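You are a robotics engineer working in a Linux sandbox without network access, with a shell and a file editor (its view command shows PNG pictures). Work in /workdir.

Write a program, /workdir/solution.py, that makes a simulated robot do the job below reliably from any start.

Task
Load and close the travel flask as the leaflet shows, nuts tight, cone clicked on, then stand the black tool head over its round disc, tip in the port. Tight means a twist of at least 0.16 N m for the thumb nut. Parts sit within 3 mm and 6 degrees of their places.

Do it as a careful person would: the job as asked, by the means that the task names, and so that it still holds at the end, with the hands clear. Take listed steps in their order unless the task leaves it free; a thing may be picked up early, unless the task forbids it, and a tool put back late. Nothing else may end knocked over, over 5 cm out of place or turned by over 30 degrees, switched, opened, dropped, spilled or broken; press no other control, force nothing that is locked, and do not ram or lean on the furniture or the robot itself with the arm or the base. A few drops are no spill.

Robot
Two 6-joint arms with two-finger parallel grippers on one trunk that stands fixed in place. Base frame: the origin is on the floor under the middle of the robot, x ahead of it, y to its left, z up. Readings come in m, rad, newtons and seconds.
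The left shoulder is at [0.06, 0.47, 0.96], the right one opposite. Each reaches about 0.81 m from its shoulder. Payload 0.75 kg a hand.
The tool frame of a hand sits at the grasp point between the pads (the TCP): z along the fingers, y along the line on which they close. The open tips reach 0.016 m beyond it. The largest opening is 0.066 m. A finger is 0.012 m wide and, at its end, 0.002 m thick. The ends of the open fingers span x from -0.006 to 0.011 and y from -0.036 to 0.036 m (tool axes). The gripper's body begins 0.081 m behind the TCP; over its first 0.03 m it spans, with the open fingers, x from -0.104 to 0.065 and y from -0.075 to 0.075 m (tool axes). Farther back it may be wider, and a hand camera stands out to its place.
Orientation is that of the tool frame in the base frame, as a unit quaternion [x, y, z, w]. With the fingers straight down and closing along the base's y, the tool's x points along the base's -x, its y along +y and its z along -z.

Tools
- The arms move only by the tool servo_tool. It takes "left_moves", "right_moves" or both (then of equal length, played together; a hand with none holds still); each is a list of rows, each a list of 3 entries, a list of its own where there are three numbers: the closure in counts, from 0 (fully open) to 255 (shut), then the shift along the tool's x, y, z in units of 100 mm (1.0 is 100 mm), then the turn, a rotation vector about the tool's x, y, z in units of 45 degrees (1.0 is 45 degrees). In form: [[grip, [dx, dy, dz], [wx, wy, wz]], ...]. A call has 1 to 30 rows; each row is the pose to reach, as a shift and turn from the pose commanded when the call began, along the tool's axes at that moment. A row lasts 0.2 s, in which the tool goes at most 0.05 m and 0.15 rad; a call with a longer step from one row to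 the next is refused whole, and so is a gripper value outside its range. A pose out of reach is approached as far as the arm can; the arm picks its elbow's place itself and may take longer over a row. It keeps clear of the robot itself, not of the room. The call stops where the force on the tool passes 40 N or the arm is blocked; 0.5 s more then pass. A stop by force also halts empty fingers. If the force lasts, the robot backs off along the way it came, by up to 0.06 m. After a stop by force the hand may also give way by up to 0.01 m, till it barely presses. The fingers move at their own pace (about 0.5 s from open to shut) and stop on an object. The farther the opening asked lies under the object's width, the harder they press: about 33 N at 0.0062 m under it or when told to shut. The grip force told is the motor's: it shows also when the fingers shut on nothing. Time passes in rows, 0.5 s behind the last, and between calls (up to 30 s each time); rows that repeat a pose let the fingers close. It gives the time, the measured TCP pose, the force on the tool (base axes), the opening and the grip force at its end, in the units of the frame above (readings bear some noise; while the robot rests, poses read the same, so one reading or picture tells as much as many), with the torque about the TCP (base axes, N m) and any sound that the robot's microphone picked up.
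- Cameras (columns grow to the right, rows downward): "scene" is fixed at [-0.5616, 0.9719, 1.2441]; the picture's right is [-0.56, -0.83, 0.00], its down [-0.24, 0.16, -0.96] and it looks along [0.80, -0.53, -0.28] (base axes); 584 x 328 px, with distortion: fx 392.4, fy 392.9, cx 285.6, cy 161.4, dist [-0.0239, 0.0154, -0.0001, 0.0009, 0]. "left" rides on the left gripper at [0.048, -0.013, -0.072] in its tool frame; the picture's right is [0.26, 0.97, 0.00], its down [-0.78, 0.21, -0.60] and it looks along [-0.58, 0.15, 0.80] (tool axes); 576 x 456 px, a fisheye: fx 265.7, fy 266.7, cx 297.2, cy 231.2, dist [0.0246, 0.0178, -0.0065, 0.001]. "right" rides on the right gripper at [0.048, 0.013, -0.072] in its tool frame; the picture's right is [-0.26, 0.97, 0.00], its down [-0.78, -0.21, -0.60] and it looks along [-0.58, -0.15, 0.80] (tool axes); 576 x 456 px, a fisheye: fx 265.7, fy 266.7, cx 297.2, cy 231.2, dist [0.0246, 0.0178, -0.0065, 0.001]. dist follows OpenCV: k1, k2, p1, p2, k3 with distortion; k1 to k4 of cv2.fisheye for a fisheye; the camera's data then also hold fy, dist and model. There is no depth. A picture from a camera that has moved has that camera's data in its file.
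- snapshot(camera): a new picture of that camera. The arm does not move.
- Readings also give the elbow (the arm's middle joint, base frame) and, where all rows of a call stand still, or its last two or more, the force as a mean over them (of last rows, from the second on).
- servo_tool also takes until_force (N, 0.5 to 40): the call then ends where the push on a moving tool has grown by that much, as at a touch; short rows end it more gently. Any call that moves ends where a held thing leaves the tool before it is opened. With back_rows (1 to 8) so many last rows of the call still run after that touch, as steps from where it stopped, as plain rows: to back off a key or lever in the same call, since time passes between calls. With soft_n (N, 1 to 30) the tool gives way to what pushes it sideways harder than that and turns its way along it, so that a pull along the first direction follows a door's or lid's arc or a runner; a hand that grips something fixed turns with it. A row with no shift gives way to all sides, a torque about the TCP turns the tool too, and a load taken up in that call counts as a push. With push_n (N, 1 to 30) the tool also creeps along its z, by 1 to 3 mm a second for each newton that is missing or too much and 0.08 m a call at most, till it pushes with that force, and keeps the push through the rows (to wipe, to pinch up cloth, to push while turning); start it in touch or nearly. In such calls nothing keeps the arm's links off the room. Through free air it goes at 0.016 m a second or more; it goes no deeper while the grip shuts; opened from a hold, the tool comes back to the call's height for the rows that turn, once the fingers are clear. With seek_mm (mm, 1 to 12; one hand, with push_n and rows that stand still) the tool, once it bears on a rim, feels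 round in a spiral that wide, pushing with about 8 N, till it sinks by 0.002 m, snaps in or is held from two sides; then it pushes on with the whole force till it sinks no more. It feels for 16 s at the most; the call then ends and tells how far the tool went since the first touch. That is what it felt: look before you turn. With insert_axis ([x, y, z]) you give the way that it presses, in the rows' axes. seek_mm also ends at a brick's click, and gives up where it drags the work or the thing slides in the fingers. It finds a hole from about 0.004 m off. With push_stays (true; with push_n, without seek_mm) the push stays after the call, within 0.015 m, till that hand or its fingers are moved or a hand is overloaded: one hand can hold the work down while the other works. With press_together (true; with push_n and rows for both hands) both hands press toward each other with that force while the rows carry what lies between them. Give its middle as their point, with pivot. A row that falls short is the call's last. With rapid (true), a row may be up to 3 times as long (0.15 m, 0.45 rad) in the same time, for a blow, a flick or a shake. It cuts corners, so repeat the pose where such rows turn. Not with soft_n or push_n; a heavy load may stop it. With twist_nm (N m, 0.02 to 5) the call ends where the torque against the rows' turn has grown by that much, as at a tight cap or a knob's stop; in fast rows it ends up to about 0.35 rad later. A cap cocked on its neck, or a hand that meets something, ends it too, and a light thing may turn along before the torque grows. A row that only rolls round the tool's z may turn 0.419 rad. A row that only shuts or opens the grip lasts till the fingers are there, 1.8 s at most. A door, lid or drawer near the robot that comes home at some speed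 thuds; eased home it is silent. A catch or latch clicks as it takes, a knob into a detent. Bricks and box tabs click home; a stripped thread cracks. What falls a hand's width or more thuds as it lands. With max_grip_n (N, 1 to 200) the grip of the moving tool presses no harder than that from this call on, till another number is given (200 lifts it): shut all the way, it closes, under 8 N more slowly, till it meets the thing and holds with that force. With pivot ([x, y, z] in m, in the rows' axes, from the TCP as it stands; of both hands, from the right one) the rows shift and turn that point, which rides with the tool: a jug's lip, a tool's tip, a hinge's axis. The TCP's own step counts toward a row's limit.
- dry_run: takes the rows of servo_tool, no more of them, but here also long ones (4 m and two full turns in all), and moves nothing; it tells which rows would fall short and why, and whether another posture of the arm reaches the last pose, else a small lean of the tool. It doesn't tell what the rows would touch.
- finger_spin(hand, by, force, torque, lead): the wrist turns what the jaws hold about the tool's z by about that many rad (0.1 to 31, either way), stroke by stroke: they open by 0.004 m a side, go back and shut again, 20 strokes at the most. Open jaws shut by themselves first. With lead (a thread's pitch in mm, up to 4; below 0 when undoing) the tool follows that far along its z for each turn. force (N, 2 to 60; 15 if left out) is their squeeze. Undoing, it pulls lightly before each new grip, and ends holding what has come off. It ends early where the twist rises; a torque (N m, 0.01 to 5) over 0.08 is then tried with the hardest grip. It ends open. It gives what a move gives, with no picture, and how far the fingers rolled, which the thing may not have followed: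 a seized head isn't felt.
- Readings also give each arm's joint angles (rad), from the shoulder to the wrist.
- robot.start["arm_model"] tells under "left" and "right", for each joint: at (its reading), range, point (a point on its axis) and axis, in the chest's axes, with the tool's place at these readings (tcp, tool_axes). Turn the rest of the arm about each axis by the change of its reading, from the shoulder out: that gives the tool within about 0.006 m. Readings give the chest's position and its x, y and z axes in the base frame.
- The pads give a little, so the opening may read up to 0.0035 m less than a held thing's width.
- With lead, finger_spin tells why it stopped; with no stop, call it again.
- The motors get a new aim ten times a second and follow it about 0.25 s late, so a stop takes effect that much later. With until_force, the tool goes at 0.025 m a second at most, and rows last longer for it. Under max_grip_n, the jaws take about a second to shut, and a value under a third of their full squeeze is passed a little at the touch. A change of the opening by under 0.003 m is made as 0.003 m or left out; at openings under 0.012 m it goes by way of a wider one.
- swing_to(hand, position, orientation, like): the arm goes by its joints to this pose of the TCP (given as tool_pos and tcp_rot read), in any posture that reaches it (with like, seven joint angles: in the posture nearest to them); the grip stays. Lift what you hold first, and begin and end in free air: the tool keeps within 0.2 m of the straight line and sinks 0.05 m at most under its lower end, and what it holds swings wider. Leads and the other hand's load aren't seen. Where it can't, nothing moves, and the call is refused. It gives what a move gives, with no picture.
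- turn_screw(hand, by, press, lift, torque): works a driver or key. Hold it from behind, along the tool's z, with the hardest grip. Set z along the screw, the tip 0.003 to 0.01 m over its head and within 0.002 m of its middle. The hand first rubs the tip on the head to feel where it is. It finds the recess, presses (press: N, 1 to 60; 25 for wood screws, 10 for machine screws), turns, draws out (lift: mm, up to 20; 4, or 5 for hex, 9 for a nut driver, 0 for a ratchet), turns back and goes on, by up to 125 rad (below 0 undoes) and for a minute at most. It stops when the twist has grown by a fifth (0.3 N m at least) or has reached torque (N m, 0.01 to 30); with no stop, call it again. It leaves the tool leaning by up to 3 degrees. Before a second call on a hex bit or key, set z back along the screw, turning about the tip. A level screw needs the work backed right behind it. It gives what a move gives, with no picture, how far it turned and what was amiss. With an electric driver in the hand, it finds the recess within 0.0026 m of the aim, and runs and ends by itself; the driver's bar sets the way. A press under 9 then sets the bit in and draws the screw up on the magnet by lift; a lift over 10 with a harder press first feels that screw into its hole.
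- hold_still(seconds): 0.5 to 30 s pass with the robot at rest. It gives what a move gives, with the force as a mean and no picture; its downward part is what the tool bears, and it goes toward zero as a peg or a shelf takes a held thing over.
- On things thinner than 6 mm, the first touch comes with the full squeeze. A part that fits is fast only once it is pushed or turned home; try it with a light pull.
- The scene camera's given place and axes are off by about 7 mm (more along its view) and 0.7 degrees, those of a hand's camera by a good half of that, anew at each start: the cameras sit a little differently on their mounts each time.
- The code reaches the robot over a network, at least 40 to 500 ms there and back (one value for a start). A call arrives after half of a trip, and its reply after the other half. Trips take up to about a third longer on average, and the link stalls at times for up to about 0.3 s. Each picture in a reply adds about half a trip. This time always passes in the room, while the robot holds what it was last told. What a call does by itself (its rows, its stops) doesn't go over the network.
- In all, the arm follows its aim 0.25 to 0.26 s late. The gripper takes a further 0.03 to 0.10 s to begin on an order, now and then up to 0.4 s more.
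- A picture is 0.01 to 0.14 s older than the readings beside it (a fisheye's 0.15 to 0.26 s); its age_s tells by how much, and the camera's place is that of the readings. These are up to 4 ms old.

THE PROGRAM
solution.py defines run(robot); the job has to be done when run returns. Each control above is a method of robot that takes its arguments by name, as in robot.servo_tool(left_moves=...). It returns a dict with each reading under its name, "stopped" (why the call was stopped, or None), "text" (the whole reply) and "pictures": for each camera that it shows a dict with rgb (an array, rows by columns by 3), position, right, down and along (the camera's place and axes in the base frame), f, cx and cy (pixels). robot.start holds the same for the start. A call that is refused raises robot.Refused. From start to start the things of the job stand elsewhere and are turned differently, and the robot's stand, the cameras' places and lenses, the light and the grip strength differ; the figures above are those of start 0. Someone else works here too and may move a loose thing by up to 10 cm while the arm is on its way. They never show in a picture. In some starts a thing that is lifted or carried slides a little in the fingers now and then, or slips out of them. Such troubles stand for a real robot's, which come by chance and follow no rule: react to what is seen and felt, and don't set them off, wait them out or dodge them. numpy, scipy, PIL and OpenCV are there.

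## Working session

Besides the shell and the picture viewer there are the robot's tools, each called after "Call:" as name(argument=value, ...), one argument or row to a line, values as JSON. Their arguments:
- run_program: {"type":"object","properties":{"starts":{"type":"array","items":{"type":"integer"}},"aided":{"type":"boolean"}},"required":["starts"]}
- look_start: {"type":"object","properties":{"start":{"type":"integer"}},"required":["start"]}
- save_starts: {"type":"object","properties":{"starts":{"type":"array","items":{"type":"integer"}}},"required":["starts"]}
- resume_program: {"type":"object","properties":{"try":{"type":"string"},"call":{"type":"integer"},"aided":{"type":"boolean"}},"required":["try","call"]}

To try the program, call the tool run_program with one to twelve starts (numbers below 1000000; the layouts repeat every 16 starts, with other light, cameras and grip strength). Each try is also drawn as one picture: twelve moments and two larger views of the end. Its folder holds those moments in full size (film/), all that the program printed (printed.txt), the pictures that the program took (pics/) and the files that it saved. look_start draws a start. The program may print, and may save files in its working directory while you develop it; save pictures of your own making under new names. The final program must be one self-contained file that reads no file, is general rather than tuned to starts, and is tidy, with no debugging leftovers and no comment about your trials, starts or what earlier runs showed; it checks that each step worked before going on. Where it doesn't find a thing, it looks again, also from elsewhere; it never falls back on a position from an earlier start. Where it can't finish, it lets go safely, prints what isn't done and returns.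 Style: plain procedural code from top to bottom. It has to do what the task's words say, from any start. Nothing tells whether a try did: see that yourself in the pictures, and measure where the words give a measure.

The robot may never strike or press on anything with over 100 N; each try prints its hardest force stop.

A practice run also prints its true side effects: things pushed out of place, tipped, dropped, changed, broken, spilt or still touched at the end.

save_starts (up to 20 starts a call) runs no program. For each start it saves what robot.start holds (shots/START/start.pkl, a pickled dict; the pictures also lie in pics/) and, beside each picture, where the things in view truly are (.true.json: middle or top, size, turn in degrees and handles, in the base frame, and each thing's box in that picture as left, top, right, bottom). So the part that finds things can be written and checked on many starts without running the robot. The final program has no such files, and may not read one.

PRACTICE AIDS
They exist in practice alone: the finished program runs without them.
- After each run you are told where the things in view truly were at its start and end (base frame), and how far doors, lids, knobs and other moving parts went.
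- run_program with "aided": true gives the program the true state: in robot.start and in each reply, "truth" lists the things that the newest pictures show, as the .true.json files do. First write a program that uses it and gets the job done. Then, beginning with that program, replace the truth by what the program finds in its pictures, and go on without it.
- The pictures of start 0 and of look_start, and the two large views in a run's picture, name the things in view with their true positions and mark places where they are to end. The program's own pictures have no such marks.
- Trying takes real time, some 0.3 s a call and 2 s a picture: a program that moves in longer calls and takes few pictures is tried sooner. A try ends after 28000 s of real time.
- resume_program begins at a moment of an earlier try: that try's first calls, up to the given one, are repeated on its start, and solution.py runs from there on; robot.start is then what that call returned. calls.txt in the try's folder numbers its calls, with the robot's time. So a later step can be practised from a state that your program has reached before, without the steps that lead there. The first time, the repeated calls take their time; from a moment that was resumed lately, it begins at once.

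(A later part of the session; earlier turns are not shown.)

```bash
cd /workdir && cat src/c_arm.py src/f_plan.py
```

```text
# ---------------------------------------------------------------- model of an arm

ELBOW_OFFSET, UPPER_ARM, FOREARM, HAND = 0.05955, 0.3, 0.3, 0.1997
LOWEST = np.array([-1.7, -1.0, 0.56, -1.9, 0.3, -2.99])
HIGHEST = np.array([1.7, 1.15, 2.8, 1.9, 2.12, 2.99])
# How far each joint gives way per newton metre, and how far friction holds it back: with no load,
# and as a share of what it gives way.
SAG = np.array([2.64, 2.64, 2.64, 7, 7, 7]) * 1e-3
SLACK, LOADED_SLACK = np.array([3.3, 2.45, 2.45, 1.8, 1.8, 4]) * 1e-3, 0.52

# What an arm learns about itself from its pictures: where its shoulder stands, the offsets of its
# joint readings, how its joints yield to weight, the error left near the present pose, and how
# its camera sits.
BASE, OFFSET, YIELD, LOCAL, MOUNT = (slice(i, i + 6) for i in range(0, 30, 6))
DOUBT = np.r_[[12 * MM] * 2, 6 * MM, [0.4 * DEG] * 2, 2 * DEG,
              np.array([1.2, 1.2, 1.5, 2, 1.5, 3]) * DEG,
              np.array([0.01, 0.08, 0.3, 0.8, 0.8, 0.01]) * DEG,
              [0.8 * MM] * 3, [0.2 * DEG] * 3,
              [4 * MM] * 3, [0.3 * DEG] * 3]


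def links(q):
    """The poses of elbow, wrist and tool as seen from the shoulder, for joint angles q."""
    q = np.moveaxis(np.asarray(q), -1, 0)
    elbow = turn(Z, q[0]) @ turn(Y, q[1]) @ shift(ELBOW_OFFSET, 0, UPPER_ARM)
    wrist = elbow @ turn(Y, q[2]) @ shift(z=FOREARM) @ turn(Z, q[3])
    return elbow, wrist, wrist @ turn(Y, q[4]) @ turn(Z, q[5]) @ shift(z=HAND)


def forward(q):
    return links(q)[2]


def backward(T):
    """The joint angles for a tool pose as seen from the shoulder; straight if it is too far."""
    wrist = T[..., :3, 3] - HAND * T[..., :3, 2]
    upper, crank = np.hypot(ELBOW_OFFSET, UPPER_ARM), np.arctan2(ELBOW_OFFSET, UPPER_ARM)
    bend = np.arccos(np.clip((length(wrist) ** 2 - upper ** 2 - FOREARM ** 2) / (2 * upper * FOREARM), -1, 1))
    waist = np.arctan2(wrist[..., 1], wrist[..., 0])
    shoulder = (np.arctan2(length(wrist[..., :2]), wrist[..., 2]) - crank
                - np.arctan2(FOREARM * np.sin(bend), upper + FOREARM * np.cos(bend)))
    rest = turn(Y, -shoulder - bend - crank) @ turn(Z, -waist) @ T
    return np.stack([waist, shoulder, bend + crank, np.arctan2(rest[..., 1, 2], rest[..., 0, 2]), lean(rest),
                     np.arctan2(rest[..., 2, 1], -rest[..., 2, 0])], -1)


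def joint_axes(q):
    """For each joint a point on its axis and the axis' direction."""
    elbow, wrist, tool = links(q)
    at_elbow, at_wrist = elbow[..., :3, 3], wrist[..., :3, 3]
    points = np.stack([0 * at_elbow, 0 * at_elbow, at_elbow, at_wrist, at_wrist, at_wrist], -2)
    axes = np.stack([0 * at_elbow + UP, elbow[..., :3, 1], elbow[..., :3, 1], wrist[..., :3, 2], wrist[..., :3, 1],
                     tool[..., :3, 2]], -2)
    return points, axes


def torques(q, point, force):
    """The torque about each joint of a force that acts at a point of the hand."""
    points, axes = joint_axes(q)
    return (np.cross(point[..., None, :] - points, force) * axes).sum(-1)


def weight(q):
    """The torque of the arm's own weight about each joint."""
    elbow, wrist, tool = (T[..., :3, 3] for T in links(q))
    return (torques(q, elbow / 2, -7.8 * UP) * (np.arange(6) < 2)
            + torques(q, (elbow + wrist) / 2, -7.8 * UP) * (np.arange(6) < 3)
            + torques(q, (wrist + tool) / 2, -8.8 * UP))


def tool_pose(arm, q=None, state=None):
    """Where the tool truly is when the joints read q."""
    q = arm.q if q is None else q
    state = arm.state if state is None else state
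    true = q + state[..., OFFSET] + state[..., YIELD] * weight(q)
    return arm.base @ nudge(state[..., BASE]) @ forward(true) @ nudge(state[..., LOCAL])


def camera_pose(arm, q=None, state=None):
    state = arm.state if state is None else state
    return tool_pose(arm, q, state) @ arm.mount @ nudge(state[..., MOUNT])


def joints_for(arm, T):
    """What the joints read when the tool truly is at pose T."""
    true = backward(inverse(arm.base @ nudge(arm.state[BASE])) @ T @ inverse(nudge(arm.state[LOCAL])))
    q = true - arm.state[OFFSET]
    return q - arm.state[YIELD] * weight(q)


def in_reach(q):
    return ((q > LOWEST) & (q < HIGHEST)).all(-1)


def take_readings(reply):
    """Keep each arm's readings; the tool's position refines the coarsely rounded joint angles."""
    for arm in cell.arms:
        q = np.array(reply[arm.name + "_joint angles"])[[0, 1, 3, 4, 5, 6]] * arm.signs
        tool = forward(q)[:3, 3]
        slope = torques(q, np.tile(tool, (3, 1)), np.eye(3)[:, None])
        miss = np.array(reply[arm.name + "_tool_pos"]) - arm.shoulder - tool
        arm.q = q + slope.T @ np.linalg.solve(slope @ slope.T + 0.2 ** 2 * np.eye(3), miss)
        arm.opening = reply[arm.name + "_width"]
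        arm.force = np.array(reply.get(arm.name + "_mean force", reply[arm.name + "_wrist_force"]))


def new_arm(name, side):
    right, along = np.array([0.2563 * side, 0.9666, 0]), np.array([-0.5768, 0.153 * side, 0.8024])
    axes = Rotation.from_matrix(np.c_[right, np.cross(along, right), along]).as_matrix()
    shoulder = np.array([0.06, 0.47 * side, 0.96])
    return Record(name=name, side=side, shoulder=shoulder, signs=np.array([-side, 1, 1, -side, 1, -side]),
                  base=frame(position=shoulder), mount=frame(axes, (0.0484, -0.013 * side, -0.0723)),
                  state=np.zeros(30), doubt=np.diag(DOUBT ** 2), looked_from=None, parked=False, grip=0, part=None,
                  aim=None, aim_known=False,
                  board_colour=np.array([150, 160, 175]))
# ---------------------------------------------------------------- planning

LIFT, BACK_OFF, BRUSHING, HOP_COST = 30 * MM, 45 * MM, -3.5 * MM, 1.2
ROUND = turn(Z, np.arange(24) * 15 * DEG)
MARGINS = np.r_[np.tile(np.repeat(np.interp(FINGER[:, 0], (-0.05, 0.01), (4 * MM, 0.8 * MM)), 6), 2),
                np.full(len(PALM), 4 * MM)]


def pinch(height, beyond, pitch, skew=0, middle=PAD_MIDDLE):
    """The hand's pose on a turned part, gripping across its axis at a height, the tips so far beyond it.

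    With a positive pitch the hand leans so that its camera is raised. With a skew the fingers turn
    the part as they close.
    """
    return shift(z=height) @ turn(Y, np.pi + pitch) @ turn(Z, skew) @ shift(-middle, 0, beyond - FINGER_TIP)


def pinch_over(height, lowest, pitch, **options):
    """The same, as deep as keeps the finger tips over the lowest height."""
    beyond = (height - lowest - 6.5 * MM * abs(np.sin(pitch))) / np.cos(pitch)
    return pinch(height, np.clip(beyond, 3 * MM, 11 * MM), pitch, **options)


def allow_grips(shape, width, room, grips, spins=ROUND):
    """Give a shape its grips, each a pose of the hand and a cost, and the turns that leave it alike."""
    shape.width, shape.opening, shape.spins = width * MM, min(width * MM + room * MM, FULL_OPENING), spins
    shape.grips, shape.grip_costs = (np.array(column) for column in zip(*grips))


PITCHES = np.array([-52, -46, -40, -32, -24, -16, -8, 0, 8, 16, 24, 31, 37]) * DEG
# Grips from the side or from below, for parts that have fallen over.
SIDEWAYS = np.array([side * angle for angle in (64, 78, 92, 115, 140) for side in (-1, 1)]) * DEG
allow_grips(PUCK, 12.2, 14, [(pinch_over(37.5 * MM, 28 * MM, p), 0) for p in PITCHES]
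            + [(pinch(37.5 * MM, 5 * MM, p), 1) for p in SIDEWAYS[:6]])
allow_grips(NUT, 24, 12, [(pinch_over(10.5 * MM, 4 * MM, p, middle=PAD_MIDDLE * (p != 0)), 0) for p in PITCHES]
            + [(pinch(10.5 * MM, 5 * MM if abs(p) < 2 else 1.5 * MM, p), 0.3) for p in SIDEWAYS])
allow_grips(DISC, 25.8, 14, [(pinch_over(16 * MM, 10.8 * MM, p), 0) for p in PITCHES])
allow_grips(CONE, 53.5, 13, [(pinch_over(8 * MM, 2.5 * MM, p), 0) for p in PITCHES]
            + [(pinch(2 * MM, 6 * MM, p), 1) for p in SIDEWAYS])
allow_grips(LID, 48.2, 16, [(turn(Z, a * DEG) @ shift(y=side * 72.6 * MM) @ pinch_over(5 * MM, 1 * MM, p * DEG), 0)
                            for side in (-1, 1) for a in (-32 * side, -48 * side) for p in (-15, 0, 15)], ROUND[::12])
# The tool head is held near its centre of mass; the shallow grips nearer its tip only serve to draw it closer.
allow_grips(TOOL, 30, 11, [(pinch(z * MM, 9 * MM, side * p * DEG), ((130 - z) / 45) ** 2) for side in (-1, 1)
                           for z, p in ((106, 52), (112, 62), (117, 72), (122, 81), (124, 90), (124, 102), (124, 114))]
            + [(pinch(z * MM, 5.5 * MM, side * p * DEG, skew * DEG), 2 + (120 - z) / 40) for side in (-1, 1)
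               for z, p in ((120, 118), (100, 112), (100, 122), (84, 120), (70, 126)) for skew in (-12, 12)],
            turn(Z, np.arange(72) * 5 * DEG))


def room_at(points, without=()):
    """How far points are from the furniture and from all bodies but some parts."""
    low, high = points.reshape(-1, 3).min(0) - HALO / 2, points.reshape(-1, 3).max(0) + HALO / 2
    room = np.full(points.shape[:-1], HALO / 2)
    for corner, opposite in FURNITURE:
        if (corner < high).all() and (opposite > low).all():
            room = np.minimum(room, np.maximum(corner - points, points - opposite).max(-1))
    for shape, T in bodies(without):
        middle = (T @ shape.middle)[:3, 3]
        if length(middle - np.clip(middle, low, high)) < shape.size:
            room = np.minimum(room, distance(shape, T, points))
    return room


def clearance(arm, q, opening, without=(), load=None):
    """How much room the arm has to spare in postures q; load are points of a carried thing."""
    tool = tool_pose(arm, q)
    hand = apply(tool, np.vstack([finger_points(opening).reshape(-1, 3), PALM]))
    elbow, wrist = ((arm.base @ nudge(arm.state[BASE]) @ T)[..., None, :3, 3] for T in links(q + arm.state[OFFSET])[:2])
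    forearm = wrist + (elbow - wrist) * np.linspace(0, 0.8, 9)[:, None] - 22 * MM * UP
    palm = apply(forward(q), PALM) + arm.shoulder
    spare = np.min([(room_at(hand, without) - MARGINS).min(-1), room_at(forearm, without).min(-1) - 15 * MM,
                    np.maximum(palm[..., X] - PLATE_FRONT, palm[..., Z] - PLATE_TOP).min(-1) - 3 * MM], 0)
    return spare if load is None else np.minimum(spare, room_at(apply(tool, load), without).min(-1))


def posture_cost(arm, T):
    """How awkward tool poses are: leaning, with a low camera, stretched or near a joint's end."""
    q = joints_for(arm, T)
    camera_height = unit(T[..., :3, :3] @ arm.mount[:3, 3])[..., 2]
    cost = (0.8 * (np.pi - lean(T)) ** 2 + 1.5 * ramp(camera_height, 0.75, -0.25) + 0.6 * ramp(q[..., 2], 0.85, 0.55)
            + 0.4 * ramp(q[..., 4], 0.7, 0.3) + 0.08 * q[..., 3] ** 2 + 0.015 * q[..., 5] ** 2)
    return np.where(in_reach(q), cost, np.inf), q


def working_cost(arm, part, T, rise, least=0):
    """The cost of taking or leaving a part with the hand at poses T; the part moves straight up by rise."""
    cost, q = posture_cost(arm, T)
    cost[lean(T) < 95 * DEG] = np.inf
    for away in (shift(z=rise) @ T, T @ shift(z=-BACK_OFF)):
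        beside = joints_for(arm, away)
        cost[~in_reach(beside + [0, 0, 0.08, 0, 0, 0]) & ~in_reach(beside) | (abs(beside - q).max(-1) > 0.7)] = np.inf
    fine = np.isfinite(cost)
    if fine.any():
        spare = clearance(arm, q[fine], part.shape.opening, [part])
        cost[fine] += np.where(spare > least, 0.7 * np.maximum(1 - spare / (5 * MM), 0) ** 2, np.inf)
    return cost


def way_up(part):
    """The shifts by which a part is lifted: out of the flask, or out from under its collar first."""
    skin = apply(inverse(cell.flask) @ part.pose, part.shape.skin)
    out, low = length(skin[:, :2]), skin[:, 2].min()
    if low > FLOOR / 2:
        return [shift(z=max(FLANGE + 10 * MM - low, LIFT))]
    aside = shift(*unit((part.pose - cell.flask)[:2, 3]) * (FLASK.radius + 5 * MM - out.min()), 4 * MM)
    return [aside, shift(z=LIFT) @ aside] if out.min() < FLASK.radius + 3 * MM else [shift(z=LIFT)]


def grip_table(part, T, rise, least=0, spins=None):
    """For a part at pose T, the cost of each arm, grip and spin."""
    poses = T @ (part.shape.spins if spins is None else spins) @ part.shape.grips[:, None]
    return np.array([working_cost(arm, part, poses, rise, least) for arm in cell.arms]) + part.shape.grip_costs[:, None]


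def free_spots(part):
    """Poses on the board in which a part can be put down for a new grip, each with a cost."""
    shape, leaning = part.shape, lean(part.pose) / DEG
    spots, tilts = [], [tilt for tilt in shape.rests if tilt < leaning + 15 and leaning > 55]
    if shape is TOOL:
        tilts = [leaning]
    else:
        points = level_grid(BOARD[0] + 14 * MM, (BOARD[1, 0], 0.3 if shape is LID else 0), 0, 0.03 if tilts else 0.015)
        spots = [frame(tipped(part.pose, UP)[:3, :3], point) for point in points.reshape(-1, 3)]
    for point in level_grid((-0.05, -0.29), (0.06, -0.15), 0, 0.045).reshape(-1, 3):
        axes = [(spin @ turn(Y, tilt * DEG))[:3, 2] for spin in ROUND[::3] for tilt in tilts]
        spots += [resting(shape, frame(tipped(part.pose, axis)[:3, :3]), point) for axis in axes]
    others, rated = bodies([part]) + PEGS, []
    for T in spots:
        skin = apply(T, shape.skin)
        room = min(distance(*body, skin).min() for body in others)
        edge = min((skin[:, :2] - BOARD[0]).min(), (BOARD[1] - skin[:, :2]).min())
        if room > 7 * MM and edge > min(0, 14 * MM - 0.8 * shape.radius):
            rated.append((T, 0.6 * ramp(room, 22 * MM, 5 * MM) + 0.3 * ramp(edge, 10 * MM, -10 * MM)))
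    return rated


def take_table(part):
    """The cost of each arm, grip and spin for a part where it lies; grips like those that failed cost more."""
    rise, poses = way_up(part)[-1][2, 3], part.pose @ part.shape.spins @ part.shape.grips[:, None]
    table = grip_table(part, part.pose, rise)
    if not np.isfinite(table.min()):
        table = grip_table(part, part.pose, rise, BRUSHING)
    for side, T in part.failed_grips:
        unlike = length(gap(T, poses.reshape(-1, 4, 4)) * [30, 30, 30, 1, 1, 1])
        table[side] += 2 * ramp(unlike, 0.8, 0).reshape(poses.shape[:2])
    return table


def plan(part, goal):
    """The next hop of the cheapest way to a goal: arm, hand pose, and where the part goes."""
    take = take_table(part)
    put = grip_table(part, goal.pose, goal.rise).min(-1) * goal.weight + goal.grip_costs
    ways = [(take.min(-1) + put, goal.pose)]
    if ways[0][0].min() > take.min() + put.min() + HOP_COST or not np.isfinite(ways[0][0].min()):
        spots, spins = free_spots(part), part.shape.spins[::len(part.shape.spins) // 25 + 1]
        tables = np.array([grip_table(part, T, LIFT, 0, spins).min(-1) + cost for T, cost in spots])
        tables = tables.reshape((-1,) + put.shape)
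        onward = np.minimum(put, (tables + (tables + put).min((1, 2), keepdims=True)).min(0, initial=np.inf) + HOP_COST)
        ways += [(take.min(-1) + table + (table + onward).min() + HOP_COST, T) for table, (T, _) in zip(tables, spots)]
    costs, place = min(ways, key=lambda way: way[0].min())
    if not np.isfinite(costs.min()):
        return None
    side, grip = np.unravel_index(costs.argmin(), costs.shape)
    return Record(side=side, grip=part.shape.spins[take[side, grip].argmin()] @ part.shape.grips[grip],
                  place=place, last=place is goal.pose, cost=costs.min())
```

```bash
cd /workdir && cat src/g_motion.py src/h_looking.py
```

```text
# ---------------------------------------------------------------- moving

FAST, SLOW, CREEP = 28 * MM, 9 * MM, 2 * MM
SHOULDER, ROLL = np.eye(6)[[1, 5]]
PARKED = np.array([0, -0.3, 1.55, 0, 1.75, 0])


def order(name, **arguments):
    reply = getattr(cell.robot, name)(**arguments)
    take_readings(reply)
    cell.sounds += [line for line in reply["text"].splitlines() if line.startswith("heard:")]
    return reply


def sag(arm, q):
    """How far the joints give way under the weight of the arm and of what it holds."""
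    if not arm.part:
        return SAG * weight(q)
    middle = (forward(q) @ arm.part.in_hand @ arm.part.shape.middle)[:3, 3]
    return SAG * (weight(q) + torques(q, middle, -arm.part.shape.weight * UP))


def slack(sagged):
    return SLACK + LOADED_SLACK * abs(sagged)


def lose_aim(arm):
    """The robot has changed the commanded pose by itself, so it can only be guessed."""
    arm.aim, arm.aim_known = arm.q - sag(arm, arm.q), False


def holds(arm, shape):
    return -5 * MM < arm.opening - shape.width < 3 * MM


def play(arm, aims, **options):
    """Command a row of joint aims. Tells whether the robot stopped on the way."""
    for first in range(0, len(aims), 22):
        steps = gap(forward(arm.aim), forward(aims[first:first + 22]))
        steps[:, 5] = np.unwrap(steps[:, 5]) if length(steps[:, :5]).max() < 1e-9 else steps[:, 5]
        steps = np.round(steps / np.repeat([0.1, 45 * DEG], 3), 6)
        rows = [[arm.grip, step[:3].tolist(), step[3:].tolist()] for step in steps]
        reply = order("servo_tool", **{arm.name + "_moves": rows}, **options)
        stopped = reply["stopped"] or "out of reach" in reply["text"]
        arm.aim = aims[first:first + 22][-1]
        if stopped or "push_n" in options:
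            lose_aim(arm)
        if arm.part and not holds(arm, arm.part.shape):
            raise Lost
        if stopped:
            return True
    return False


def roll(arm, angle, step, **options):
    """Turn only the wrist's last joint, so far a row. Tells whether the robot stopped on the way."""
    angles = np.r_[np.linspace(0, angle, int(abs(angle) / step) + 2)[1:], angle, angle]
    return play(arm, arm.aim + ROLL * angles[:, None], **options)


def densely(vias, count=24):
    vias = np.array(vias)
    return np.vstack([np.linspace(a, b, count, endpoint=False) for a, b in zip(vias, vias[1:])] + [vias[-1]])


def move(arm, vias, pace=FAST, rest=3, **options):
    """Go through joint readings, so far a row. Each joint is led by as much as friction holds it back."""
    path = densely([arm.q, *vias])
    steps = gap(forward(path[:-1]), forward(path[1:]))
    effort = np.r_[0, np.cumsum(np.maximum(length(steps[:, :3]) / pace, length(steps[:, 3:]) / min(0.105, 9 * pace)))]
    share = np.linspace(0, 1, int(1.2 * effort[-1]) + 3)[1:]
    share = share - 0.4 * np.sin(2 * np.pi * share) / (2 * np.pi) * 0.5
    sagged = sag(arm, arm.q)
    lead = np.clip((arm.aim - arm.q + sagged) / slack(sagged), -1, 1)
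    expected, aims = arm.q, []
    for q in np.stack([np.interp(share * effort[-1], effort, column) for column in path.T], 1):
        moves, sagged = abs(q - expected) > 0.6e-3, sag(arm, q)
        lead = np.where(moves, np.sign(q - expected), lead)
        expected = np.where(moves, q, expected)
        aims.append(expected - sagged + lead * slack(sagged))
    return play(arm, np.array(aims + aims[-1:] * rest), **options)


def glide(arm, *poses, pace=SLOW, **options):
    """Move the tool along straight lines through poses."""
    poses = [tool_pose(arm), *poses]
    way = np.vstack([between(A, B, np.arange(1, 6) / 5) for A, B in zip(poses, poses[1:])])
    return move(arm, joints_for(arm, way), pace, **options)


def steer(arm, T, tolerance, point=np.eye(4), tries=6):
    """Correct the tool's pose till a point of the hand is where it would be at pose T."""
    for attempt in range(tries + 1):
        goal = joints_for(arm, T)
        wrist_off = abs(goal - arm.q)[3:] > [0.012, 0.012, 0.008]
        goal[3:] = np.where(wrist_off, goal[3:], arm.q[3:])
        for _ in range(2):
            near = tool_pose(arm, goal + np.r_[np.zeros((1, 6)), 1e-5 * np.eye(6)[:3]]) @ point
            goal[:3] += np.linalg.solve((near[1:, :3, 3] - near[0, :3, 3]).T / 1e-5, (T @ point - near[0])[:3, 3])
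        miss = (tool_pose(arm) @ point - T @ point)[:3, 3]
        if attempt == tries or (length(miss * [1, 1, 0.5]) < tolerance and not wrist_off.any()):
            return length(miss[:2])
        move(arm, [goal], SLOW)


def set_opening(arm, opening):
    grip = int(np.clip(255 * (1 - opening / FULL_OPENING), 0, 255))
    if grip != arm.grip:
        arm.grip = grip
        play(arm, np.array([arm.aim] * 3))


def route(arm, goal):
    """The lowest free way to a posture: up at the shoulder, across, and down again."""
    part = arm.part
    load = apply(part.in_hand, part.shape.skin) if part else None
    best = None
    lifts = [(a, b) for a in np.arange(7) * 0.07 for b in np.arange(7) * 0.07]
    for first, second in sorted(lifts, key=lambda lift: sum(lift) + 0.3 * max(lift)):
        vias = [arm.q - first * SHOULDER, goal - second * SHOULDER, goal]
        path = np.vstack([densely([arm.q, vias[0]], 3), densely(vias[:2], 22), densely(vias[1:], 3)])
        spare = clearance(arm, path, arm.opening, [part], load)
        tips = tool_pose(arm, path)[:, :3, 3]
        from_ends = length(tips - tips[0]), length(tips - tips[-1])
        wanted = np.minimum(np.minimum(spare[0] + 0.3 * from_ends[0], spare[-1] + 0.3 * from_ends[1]), 14 * MM)
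        lack = max((wanted - spare).max(), (min(tips[0, 2], tips[-1, 2], 70 * MM) - tips[:, 2]).max())
        if best is None or lack < best[0]:
            best = lack, vias
        if lack < 2 * MM:
            break
    return best[1]


def swing(arm, q):
    """Go to a posture by the robot's own way, after which the commanded pose is known."""
    aim = q - sag(arm, q)
    T = frame(position=arm.shoulder) @ forward(aim)
    stopped = order("swing_to", hand=arm.name, position=T[:3, 3].tolist(),
                    orientation=Rotation.from_matrix(T[:3, :3]).as_quat().tolist(),
                    like=np.insert(aim * arm.signs, 2, 0).tolist())["stopped"]
    arm.aim, arm.aim_known = aim, not stopped


def go(arm, q):
    """Take an arm to a posture through free air."""
    if not arm.aim_known:
        swing(arm, arm.q)
    return move(arm, route(arm, q))


def park(arm):
    if not arm.parked:
        go(arm, PARKED)
        arm.parked = True


def travel(arm, T):
    """Take a hand to a pose through free air, with the other one out of the way."""
    for other in cell.arms:
        if other is not arm:
            park(other)
    arm.parked = False
    return go(arm, joints_for(arm, T))
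# ---------------------------------------------------------------- looking

def snap(arm):
    order("hold_still", seconds=0.5)
    return new_view(arm, cell.robot.snapshot(camera=arm.name)["pictures"][arm.name])


def look(arm):
    view = snap(arm)
    localise(view)
    balance_colours(view)
    return view


def viewpoint(arm, point, away, unlike=()):
    """A hand pose that shows a point from so far beyond the finger tips, and its cost."""
    poses = (shift(*point) @ ROUND[:, None] @ turn(Y, np.pi + np.arange(-50, 51, 10) * DEG)
             @ shift(0, 0, -away - FINGER_TIP)).reshape(-1, 4, 4)
    cost, q = posture_cost(arm, poses)
    fine = np.isfinite(cost)
    if fine.any():
        cost[fine] += np.where(clearance(arm, q[fine], FULL_OPENING) > 14 * MM, 0, np.inf)
    cost += np.where(poses[:, 2, 3] > 75 * MM, 0.1 * length(q - arm.q), np.inf)
    eyes = (poses @ arm.mount)[:, :3, 3]
    for view in unlike:
        cost += 2 * ramp(length(eyes - view.camera[:3, 3]), 90 * MM, 0)
    return poses[cost.argmin()], cost.min()


def look_at(point, away, unlike=(), arms=None):
    """Look at a point with whichever free hand sees it best."""
    options = [(*viewpoint(arm, point, away, unlike), arm) for arm in arms or cell.arms if not arm.part]
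    T, cost, arm = min(options, key=lambda option: option[1] + 0.3 * option[2].parked)
    if not np.isfinite(cost):
        return None
    travel(arm, T)
    set_opening(arm, FULL_OPENING)
    return look(arm)


def find_flask():
    """Find the flask roughly with the left hand's camera and set the frame of the work there."""
    arm = cell.arms[0]
    view = new_view(arm, cell.robot.start["pictures"][arm.name])
    for x, y in ((0.3, 0.15), (0.34, 0.3), (0.32, 0), (0.42, 0.15), (0, 0)):
        point, strength = spot_flask(view)
        if strength > 0.24:
            for each in cell.arms:
                each.base = frame(position=each.shoulder - point)
            return
        if x:
            swing(arm, backward(shift(*([x, y, 1.07] - arm.shoulder)) @ turn(Y, 172 * DEG)))
            view = snap(arm)
    raise Trouble("the flask was not found")


def calibrate(arm):
    """Learn how a hand's camera sits, against the light board, and then where the arm stands."""
    views = []
    for attempt in range(4):
        travel(arm, viewpoint(arm, (0, (0.22 + 0.03 * attempt) * arm.side, 0), 0.16, views)[0])
        for opening in (30 * MM, FULL_OPENING):
            set_opening(arm, opening)
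            views.append(snap(arm))
        if calibrate_mount(arm, views):
            flask = look_at((-0.03, (0.06 + 0.03 * attempt) * arm.side, 0.05), 0.16, arms=[arm])
            if flask and flask.support > 0.55 and localise(views[-1]):
                balance_colours(views[-1])
                return [flask, views[-1]]
        arm.state, arm.doubt, arm.looked_from = np.zeros(30), np.diag(DOUBT ** 2), None
    raise Trouble(f"the {arm.name} hand's camera does not find the board")


def believable(found):
    return found is not None and found.support > 0.45 and found.colour > 0.15 and found.score > 0.85


def settle(part, views, found):
    """Fit a part on the bench again, moved along the line of sight till it rests there."""
    T, shape = found.pose, part.shape
    if T[2, 3] > 25 * MM:
        return found
    level = lean(T) < (10 if shape is NUT else 7) * DEG
    T = tipped(T, UP) if level else T
    sight = (T @ shape.middle - views[0].camera)[:3, 3]
    for _ in range(2):
        skin = apply(T, shape.skin)
        T = shift(*sight / -sight[2] * np.clip((skin[:, 2] - ground(skin)).min(), -5 * MM, 5 * MM)) @ T
    rested = fit_part(part, views, T, (1, 1, 0.5) if level else 0.5, (0.05, 0.05, 0.3) if level else (2, 2, 0.1))
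    return rested if rested.score > found.score - (0.25 if level else 0.1) else found


def refit(part, views):
    """Fit a part near its known place, and tell whether it is still there."""
    views = [prospect(view, part) for view in views]
    found = fit_part(part, views, part.pose, 3, (part.shape.wobble / 2,) * 2 + (0.1,))
    found = settle(part, views, found)
    if part.shape is LID:
        found.pose = turn_lid(views, found.pose)
    note("refit", part, found)
    if believable(found):
        part.pose = found.pose
    return believable(found)


def search(part, views=()):
    """Find a part that is not where it was: in the pictures at hand, then from place to place."""
    near = [] if part.pose is None else [part.pose[:3, 3] * [1, 1, 0]]
    part.pose, views = None, list(views)
    for point in near + [(x, y, 0) for y in (-0.2, -0.36, 0.2, 0, -0.5) for x in (-0.08, 0.12)] + [None]:
        found = detect(part, views[-4:]) if views else None
        note("search", part, found)
        if believable(found):
            part.pose = found.pose
            return
        view = point is not None and look_at(point, 0.15, views)
        if view and view.localised:
            views.append(view)
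    raise Trouble(f"the {part.name} was not found")


def others_moved(view, but):
    """Whether a picture shows that other loose parts have been moved; their new places are kept."""
    moved = False
    for part in cell.parts:
        if part is but or part.pose is None or part.seated or length((part.pose - view.camera)[:3, 3]) > 0.25:
            continue
        seen, known = prospect(view, part), part.pose
        if (visible(view, apply(known, part.shape.skin), seen.others).mean() > 0.8
                and colour_match(seen, part.shape, known)[0] < 0.15 and not refit(part, [view])):
            part.pose = None
            found = detect(part, [view], known[:2, 3] - 0.13, known[:2, 3] + 0.13)
            note("search other", part, found)
            part.pose = found.pose if believable(found) else known
            moved |= length((part.pose - known)[:2, 3]) > 10 * MM
    return moved


def turn_lid(views, T):
    """The lid's pose T, turned so that its holes lie on dark spots if the pictures show any."""
    angles = np.arange(0, 180, 0.25) * DEG
    spots = np.vstack([circle(r * MM, LID_TOP, 8, y=y)[:, :3] for y in (-STUD_OFFSET, STUD_OFFSET) for r in (1.8, 5)])
    points, darkness = apply(T @ turn(Z, angles), spots), 0
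    for view in views:
        pixels = project(view, points)
        shade = sample(view.image, pixels).mean(-1).reshape(-1, 2, 2, 8)
        seen = visible(view, points.reshape(-1, 3), view.others).reshape(-1, 2, 16).all(-1)
        darkness = darkness + (seen * np.maximum(shade[:, :, 1].min(-1) - shade[:, :, 0].mean(-1), 0)).sum(1)
    return T @ turn(Z, (angles[darkness.argmax()] + np.pi / 2) % np.pi - np.pi / 2) if darkness.max() > 0.06 else T


def find_ring(view, colour):
    """The pose of the flask's ring of a colour; None if the picture does not show it."""
    seats = turn(Z, np.arange(180) * 2 * DEG) @ shift(RING_OFFSET, 0, FLOOR)
    points = apply(seats, circle(27.2 * MM, 7.2 * MM, 40)[:, :3])
    seen = visible(view, points.reshape(-1, 3), bodies()).reshape(points.shape[:2])
    match = (sample(likeness(view, colour), project(view, points)) * seen).sum(1) / (seen.sum(1) + 5)
    if match.max() < 0.35:
        return None
    ring = Record(shape=RING, colour=colour, pose=None)
    return fit_part(ring, [prospect(view, ring)], seats[match.argmax()], (1, 1, 0.1), 0.1).pose


def survey():
    """Look over the board with both hands and find all parts."""
    left, right = cell.arms
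    views = calibrate(left)
    for part in cell.parts:
        if part.shape is PUCK:
            part.seat = find_ring(views[0], part.colour)
    views += calibrate(right)
    for point in ((0.15, -0.19, 0), (0.05, -0.36, 0), (-0.1, -0.38, 0), (-0.11, -0.24, 0)):
        views.append(look_at(point, 0.15, arms=[right]))
    views = [view for view in views if view and view.localised]
    for part in cell.parts:
        found = detect(part, views)
        if believable(found):
            part.pose = found.pose
    for part in cell.parts:
        if part.pose is None:
            search(part)
    for part in cell.parts:
        if part.shape is PUCK and part.seat is None:
            raise Trouble(f"the ring for the {part.name} was not found")
```

```bash
cd /workdir && cat src/i_handling.py src/j_nuts.py src/k_job.py
```

```text
# ---------------------------------------------------------------- taking and placing

def squeeze(arm):
    arm.grip = 255
    play(arm, np.array([arm.aim] * 4))


def drop_from_hand(arm):
    """Note that a hand no longer holds its part."""
    part = arm.part
    part.pose, part.arm, arm.part = pose_of(part), None, None


def measure_in_hand(arm):
    """Look at the held part, and keep how it sits between the fingers, where it may have slid."""
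    part, view = arm.part, look(arm)
    tool, views = tool_pose(arm), [prospect(view, part)]
    shifts, turns = part.shape.play
    found = fit_part(part, views, tool @ part.gripped, shifts, turns)
    slid = max((fit_part(part, views, tool @ part.gripped, 3 * np.array(shifts) + [0, 0, 1.5], 2.5 * np.array(turns), seed)
                for seed in range(3 if believable(found) else 12)), key=lambda each: each.score)
    note("in hand", part, found)
    if slid.score > found.score + 0.12 and slid.support > 0.4:
        found, part.gripped = slid, inverse(tool) @ slid.pose
        note("SLID", part, found)
    if found.support > 0.4:
        part.in_hand = inverse(tool) @ found.pose
    return view


def retreat(arm):
    glide(arm, tool_pose(arm) @ shift(z=-BACK_OFF), pace=FAST / 2)


def reach_for(part, hop):
    """Bring the open fingers round a part, looking on the way. Tells whether all went as planned."""
    arm, planned = cell.arms[hop.side], part.pose
    set_opening(arm, part.shape.opening)
    travel(arm, part.pose @ hop.grip @ shift(z=-BACK_OFF))
    for away in (14 * MM, 0):
        view = look(arm)
        if not refit(part, [view]):
            search(part, [view])
            return False
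        if length(gap(planned, part.pose) * [1, 1, 1, 0.04, 0.04, 0]) > 7 * MM or (away and others_moved(view, part)):
            return False
        glide(arm, part.pose @ hop.grip @ shift(z=-away))
    steer(arm, part.pose @ hop.grip, 1.3 * MM, tries=2)
    return True


def take(part, hop):
    """Grip a part as planned and lift it. Tells whether the hand has it."""
    arm, shape = cell.arms[hop.side], part.shape
    if not reach_for(part, hop):
        return False
    miss = gap(part.pose @ hop.grip, tool_pose(arm))
    note("grip", part, miss)
    if length(miss[:3]) < 4.5 * MM:
        squeeze(arm)
    if not holds(arm, shape) or arm.grip < 255:
        part.failed_grips.append((hop.side, part.pose @ hop.grip))
        set_opening(arm, shape.opening)
        retreat(arm)
        return False
    part.in_hand = inverse(tool_pose(arm)) @ part.pose
    part.in_hand[Y, 3] = inverse(hop.grip)[Y, 3]
    if shape is not LID:
        part.in_hand = tipped(part.in_hand, unit(part.in_hand[:3, Z] * [1, 0, 1]))
        part.in_hand = part.in_hand @ turn(Z, np.arctan2(-part.in_hand[Y, X], part.in_hand[Y, Y]))
    part.gripped, part.arm, arm.part = part.in_hand, arm, part
    glide(arm, *(step @ tool_pose(arm) for step in way_up(part)))
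    measure_in_hand(arm)
    return True


def best_turn(part, T, rise):
    """The turn of pose T in which the hand can best leave the part that it holds; None if there is none."""
    poses = T @ part.shape.spins
    cost = working_cost(part.arm, part, poses @ inverse(part.in_hand), rise, BRUSHING)
    return poses[cost.argmin()] if np.isfinite(cost.min()) else None


def hover(part, place, height):
    """Bring a held part over its place, looking and correcting till it hangs there."""
    arm = part.arm
    for attempt in range(3):
        glide(arm, shift(z=height) @ place @ inverse(part.in_hand))
        measure_in_hand(arm)
        miss = (pose_of(part) - place)[:2, 3]
        note("hover", part, miss)
        if length(miss) < 1 * MM:
            break


def let_go(arm):
    shape = arm.part.shape
    drop_from_hand(arm)
    set_opening(arm, shape.opening)
    retreat(arm)


def height_over(part, place):
    return pose_of(part)[2, 3] - place[2, 3]


def sink(part, place, depth=1.5 * MM):
    """Lower a held part till it would lie so deep under its place."""
    glide(part.arm, shift(z=-depth) @ place @ inverse(part.in_hand), pace=CREEP)
    note("sunk", part, gap(place, pose_of(part)))
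    note("force", part, part.arm.force / 1000)


def feel_for_hole(arm, force, width=4):
    play(arm, np.array([arm.aim] * 3), push_n=force, seek_mm=width, insert_axis=(-tool_pose(arm)[2, :3]).tolist())


def insert(part, place, depth):
    """Lower a held part into a seat that is so deep. Tells whether it went home."""
    for attempt in range(4):
        hover(part, place, depth + 3 * MM)
        sink(part, place)
        if height_over(part, place) > 2.5 * MM and attempt:
            feel_for_hole(part.arm, 6)
            note("sought", part, gap(place, pose_of(part)))
        if height_over(part, place) < 2.5 * MM:
            return True
    return False


def carry(part, place, rise):
    """Take a held part to above a place. Gives the picture taken there."""
    travel(part.arm, shift(z=rise) @ place @ inverse(part.in_hand))
    return measure_in_hand(part.arm)


def set_down(part, wished):
    """Put a held part down on the board, as near to a wished pose as is free."""
    for _ in range(3):
        spots = sorted(free_spots(part), key=lambda spot: spot[1] + length(gap(wished, spot[0]) * [30, 30, 0, 3, 3, 0]))
        place = next((T for T in (best_turn(part, spot, LIFT) for spot, _ in spots) if T is not None), None)
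        if place is None:
            raise Trouble(f"there is no room to put the {part.name} down")
        if not others_moved(carry(part, place, LIFT), part):
            break
    glide(part.arm, shift(z=5 * MM) @ place @ inverse(part.in_hand))
    sink(part, place)
    let_go(part.arm)


def fetch(part, goal):
    """Bring a part to above its goal, setting it down between grips if need be. Gives the turn of the goal to use."""
    for _ in range(12):
        hop = plan(part, goal)
        if hop is None:
            raise Trouble(f"no hand can bring the {part.name} to its place")
        note("plan", part, f"{hop.side} last {hop.last} cost {hop.cost:.2f} to {hop.place[:3, 3] * 1000} {lean(hop.place) / DEG:.0f} lean {180 - lean(part.pose @ hop.grip) / DEG:.0f}")
        if not take(part, hop):
            continue
        place = best_turn(part, goal.pose, goal.rise) if hop.last else None
        if place is not None:
            carry(part, place, goal.rise)
            return place
        set_down(part, part.pose if hop.last else hop.place)
    raise Trouble(f"the {part.name} could not be gripped")
# ---------------------------------------------------------------- screwing and pressing

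# The twist that shows a nut to have reached the lid, and those asked of it in turn to call it tight.
SEATED_TWIST, TIGHT_TWISTS = 0.1, (0.18, 0.18, 0.17, 0.16, 0.16)


def plan_stroke(nut):
    """The best clockwise stroke round a nut: arm, the hand's pose on the nut at its start, and its angle."""
    step, best = 5 * DEG, None
    for arm in cell.arms:
        for pitch, grip in zip(PITCHES, NUT.grips):
            grips = turn(Z, -step * np.arange(144)) @ grip
            fine = np.isfinite(working_cost(arm, nut, nut.pose @ grips, 0))
            fine[1:] &= abs(np.diff(joints_for(arm, nut.pose @ grips), axis=0)).max(1) < 3 * step
            edges = np.flatnonzero(np.diff(np.r_[0, fine, 0]))
            for first, end in edges.reshape(-1, 2):
                angle = (end - first - 4) * step
                worth = angle / (0.25 + abs(pitch)) - 0.1 * (pitch < 0)
                if angle > 30 * DEG and (best is None or worth > best.worth):
                    best = Record(arm=arm, grip=grips[first + 2], angle=angle, upright=pitch == 0, worth=worth)
    if best is None:
        raise Trouble(f"no hand can turn the {nut.name}")
    return best


def twist(nut, stroke, angle, step, **options):
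    """Turn the hand clockwise about a nut, so far a row. Tells whether the robot stopped it."""
    arm = stroke.arm
    if stroke.upright:
        return roll(arm, angle, step, **options)
    tool = tool_pose(arm)
    axis = shift(*apply(tool, apply(inverse(tool) @ nut.pose, [[0, 0, 10 * MM]]) * [1, 0, 1])[0])
    way = axis @ turn(Z, np.linspace(0, -angle, 20)[1:]) @ inverse(axis) @ tool
    return move(arm, joints_for(arm, way), step / 9, **options)


def grip_nut(nut, stroke, look_first):
    """Open the fingers, go back to the start of the stroke and grip the nut again."""
    arm = stroke.arm
    set_opening(arm, NUT.opening + 6 * MM)
    start = nut.pose @ stroke.grip
    if stroke.upright:
        roll(arm, joints_for(arm, start)[5] - arm.q[5], 0.38)
    else:
        turned = np.arctan2(*start[1::-1, Y]) - np.arctan2(*tool_pose(arm)[1::-1, Y])
        way = turn(Z, np.linspace(0.2 - (turned + 0.2) % (2 * np.pi), 0, 20)[1:])
        move(arm, joints_for(arm, nut.pose @ way @ stroke.grip))
    if look_first:
        found = fit_part(nut, [prospect(look(arm), nut)], nut.pose, (2.5, 2.5, 2), 0.05)
        note("refit", nut, found)
        if found.support > 0.4:
            nut.pose = shift(*found.pose[:2, 3], nut.pose[2, 3])
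    steer(arm, nut.pose @ stroke.grip, 1.2 * MM, tries=2)
    squeeze(arm)
    if not holds(arm, NUT):
        raise Trouble(f"the {nut.name} is not between the fingers")


def screw_down(nut):
    """Turn a nut that sits on its stud till the wrist feels it tight."""
    nut.pose = shift(*nut.pose[:2, 3], FLANGE + LID_TOP + 0.7 * MM)
    stroke = plan_stroke(nut)
    note("stroke", nut, f"{stroke.arm.name} {stroke.angle / DEG:.0f} lean {180 - lean(stroke.grip) / DEG:.0f}")
    travel(stroke.arm, nut.pose @ stroke.grip @ shift(z=-BACK_OFF))
    glide(stroke.arm, nut.pose @ stroke.grip)
    cell.flask_still, tight, twists = False, False, list(TIGHT_TWISTS)
    for count in range(int(9 * 2 * np.pi / stroke.angle) + 3):
        grip_nut(nut, stroke, stroke.upright or count % 3 == 0)
        running_free = 0 < count * stroke.angle < 3.5 * 2 * np.pi
        stopped = twist(nut, stroke, stroke.angle, 0.25 if running_free else 0.105, twist_nm=SEATED_TWIST)
        note("twisted", nut, stopped)
        if stopped and not running_free:
            grip_nut(nut, stroke, True)
            tight = twist(nut, stroke, 0.5, 0.02, twist_nm=twists.pop(0))
            note("twisted", nut, tight)
        if tight or not twists:
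            twist(nut, stroke, 0.15, 0.02)
            break
    set_opening(stroke.arm, NUT.opening + 6 * MM)
    retreat(stroke.arm)
    if not tight:
        raise Trouble(f"the {nut.name} does not get tight")


def press(arm, force):
    """Push straight down with the finger tips, with about so many newtons, and ease off again."""
    tips = (forward(arm.q) @ shift(PAD_MIDDLE, 0, FINGER_TIP))[:3, 3]
    push, sagged = SAG * torques(arm.q, tips, -force * UP), sag(arm, arm.q)
    rest = arm.q - sagged
    lead = push + slack(sagged - push) * np.clip(push / 0.002, -1, 1)
    play(arm, rest + lead * np.minimum(np.arange(1, 19) / 15, 1)[:, None])
    note("pressed", None, f"{arm.force} {tool_pose(arm)[:3, 3] * 1000}")
    play(arm, np.linspace(arm.aim, rest, 6))


def click_on(cone):
    """Press on the cone's top with the finger tips, ever harder, till it is heard to snap home."""
    poses = (cone.pose @ shift(z=CONE.height) @ ROUND[:, None] @ turn(Y, np.pi + PITCHES)
             @ shift(-PAD_MIDDLE, 0, -FINGER_TIP)).reshape(-1, 4, 4)
    costs = np.array([working_cost(arm, cone, poses, LIFT) for arm in cell.arms])
    side, best = np.unravel_index(costs.argmin(), costs.shape)
    arm, T, snapped = cell.arms[side], poses[best], False
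    set_opening(arm, 25 * MM)
    travel(arm, shift(z=LIFT) @ T)
    for force in (28, 34, 40, 46):
        look(arm)
        glide(arm, shift(z=5 * MM) @ T)
        steer(arm, shift(z=5 * MM) @ T, 1.5 * MM, tries=2)
        glide(arm, T, pace=CREEP)
        cell.sounds.clear()
        press(arm, force)
        glide(arm, shift(z=15 * MM) @ T)
        snapped = any(word in sound for sound in cell.sounds for word in ("snap", "click"))
        if snapped:
            break
    retreat(arm)
    if not snapped:
        raise Trouble("the cone does not click on")
# ---------------------------------------------------------------- the job

def set_up(robot):
    cell.robot, cell.flask, cell.flask_still, cell.sounds = robot, np.eye(4), True, []
    cell.arms = [new_arm("left", 1), new_arm("right", -1)]
    cell.parts = [Record(name=name, shape=shape, colour=colour, pose=None, arm=None, seated=False, failed_grips=[])
                  for name, shape, colour in (
        ("lid", LID, "white"), ("disc", DISC, "white"), ("teal puck", PUCK, "teal"), ("purple puck", PUCK, "purple"),
        ("orange puck", PUCK, "orange"), ("tool head", TOOL, "black"), ("cone", CONE, "black"),
        ("first nut", NUT, "brass"), ("second nut", NUT, "brass"))]
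    take_readings(robot.start)
    for arm in cell.arms:
        lose_aim(arm)


def new_goal(pose, rise, depth, weight=2, grip_costs=0):
    """A part's place, the height from which it is lowered there, and how deep its seat is."""
    return Record(pose=pose, rise=rise, depth=depth, weight=weight, grip_costs=grip_costs)


def sits_in(part, place, view):
    """Whether a picture shows a part in its place."""
    found = fit_part(part, [prospect(view, part)], place, 1.5, (2, 2, 0.1))
    note("refit", part, found)
    off = gap(place @ part.shape.middle, found.pose @ part.shape.middle)
    fine = found.support > 0.4 and length(off[:3]) < 3 * MM and length(off[3:5]) < 6 * DEG
    if fine:
        part.pose = frame(place[:3, :3], (*(found.pose @ part.shape.middle)[:2, 3], place[2, 3]))
    return fine


def recover(part):
    """Get the hand out of the way after a part has slipped from it, and find the part."""
    arm = part.arm
    drop_from_hand(arm)
    set_opening(arm, part.shape.opening)
    retreat(arm)
    search(part, [look(arm)])


def put_in(part, goal):
    """Bring a part to its place, till a picture shows it there."""
    for _ in range(6):
        try:
            place = fetch(part, goal)
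            arm = part.arm
            insert(part, place, goal.depth)
            let_go(arm)
            view = look(arm)
            if sits_in(part, place, view):
                part.seated = True
                return arm
            search(part, [view])
        except Lost:
            recover(part)
    raise Trouble(f"the {part.name} does not go into its place")


def follow_flask(lid):
    """Find the flask again by its lid, since it may have slid on the board."""
    view = look_at((cell.flask @ shift(z=FLANGE))[:3, 3], 0.11)
    found = fit_part(lid, [prospect(view, lid)], lid.pose, (3, 3, 0.5), (0.1, 0.1, 3))
    note("refit", lid, found)
    change = gap(lid.pose, found.pose) * [1, 1, 0, 0, 0, 1]
    if found.support > 0.4 and length(change * [1, 1, 0, 0, 0, STUD_OFFSET]) > 1.5 * MM:
        slide = lid.pose @ nudge(change) @ inverse(lid.pose)
        cell.flask = slide @ cell.flask
        for part in cell.parts:
            if part.seated and part.shape is not NUT:
                part.pose = slide @ part.pose
    cell.flask_still = True


def load_puck(puck):
    put_in(puck, new_goal(cell.flask @ puck.seat, 62 * MM, 8 * MM))


def lay_lid(lid):
    put_in(lid, new_goal(cell.flask @ shift(z=FLANGE), 40 * MM, 26 * MM))


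def fasten_nut(nut, lid, side):
    stud = cell.flask @ shift(0, side * STUD_OFFSET, STUD_TOP - 6 * MM)
    put_in(nut, new_goal(stud, 26 * MM, 6 * MM, 4, 3 * (lean(NUT.grips) < 179 * DEG)))
    screw_down(nut)
    follow_flask(lid)


def lay_disc(disc, lid):
    put_in(disc, new_goal(lid.pose @ shift(z=RECESS), 35 * MM, LID_TOP - RECESS))


def fasten_cone(cone, disc):
    put_in(cone, new_goal(disc.pose @ shift(z=DISC_TOP + 1 * MM), 30 * MM, 11 * MM))
    click_on(cone)


def stand_tool(tool, cone):
    put_in(tool, new_goal(cone.pose @ shift(z=CONE.height - 46 * MM), 70 * MM, 45 * MM, 1, 3 * TOOL.grip_costs))


def steps():
    lid, disc, teal, purple, orange, tool, cone, first_nut, second_nut = cell.parts
    return [("find the flask", find_flask), ("find the parts", survey),
            ("load the teal puck", load_puck, teal), ("load the purple puck", load_puck, purple),
            ("load the orange puck", load_puck, orange), ("lay the lid on", lay_lid, lid),
            ("tighten the first nut", fasten_nut, first_nut, lid, 1),
            ("tighten the second nut", fasten_nut, second_nut, lid, -1),
            ("lay the disc in", lay_disc, disc, lid), ("click the cone on", fasten_cone, cone, disc),
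            ("stand the tool head in the port", stand_tool, tool, cone)]


def clear_hands():
    """Put down what a hand still holds, and take both hands away from the work."""
    for arm in cell.arms:
        try:
            if arm.part:
                set_down(arm.part, arm.part.pose)
        except (Trouble, Lost):
            drop_from_hand(arm)
        if not arm.parked:
            if arm.grip == 255:
                set_opening(arm, arm.opening + 12 * MM)
            park(arm)


def run(robot):
    set_up(robot)
    to_do = steps()
    try:
        while to_do:
            _, step, *arguments = to_do[0]
            step(*arguments)
            to_do.pop(0)
    except (Trouble, Lost, robot.Refused) as trouble:
        print(f"Stopped: {trouble}. Not done: {', '.join(name for name, *_ in to_do)}.")
    clear_hands()
```

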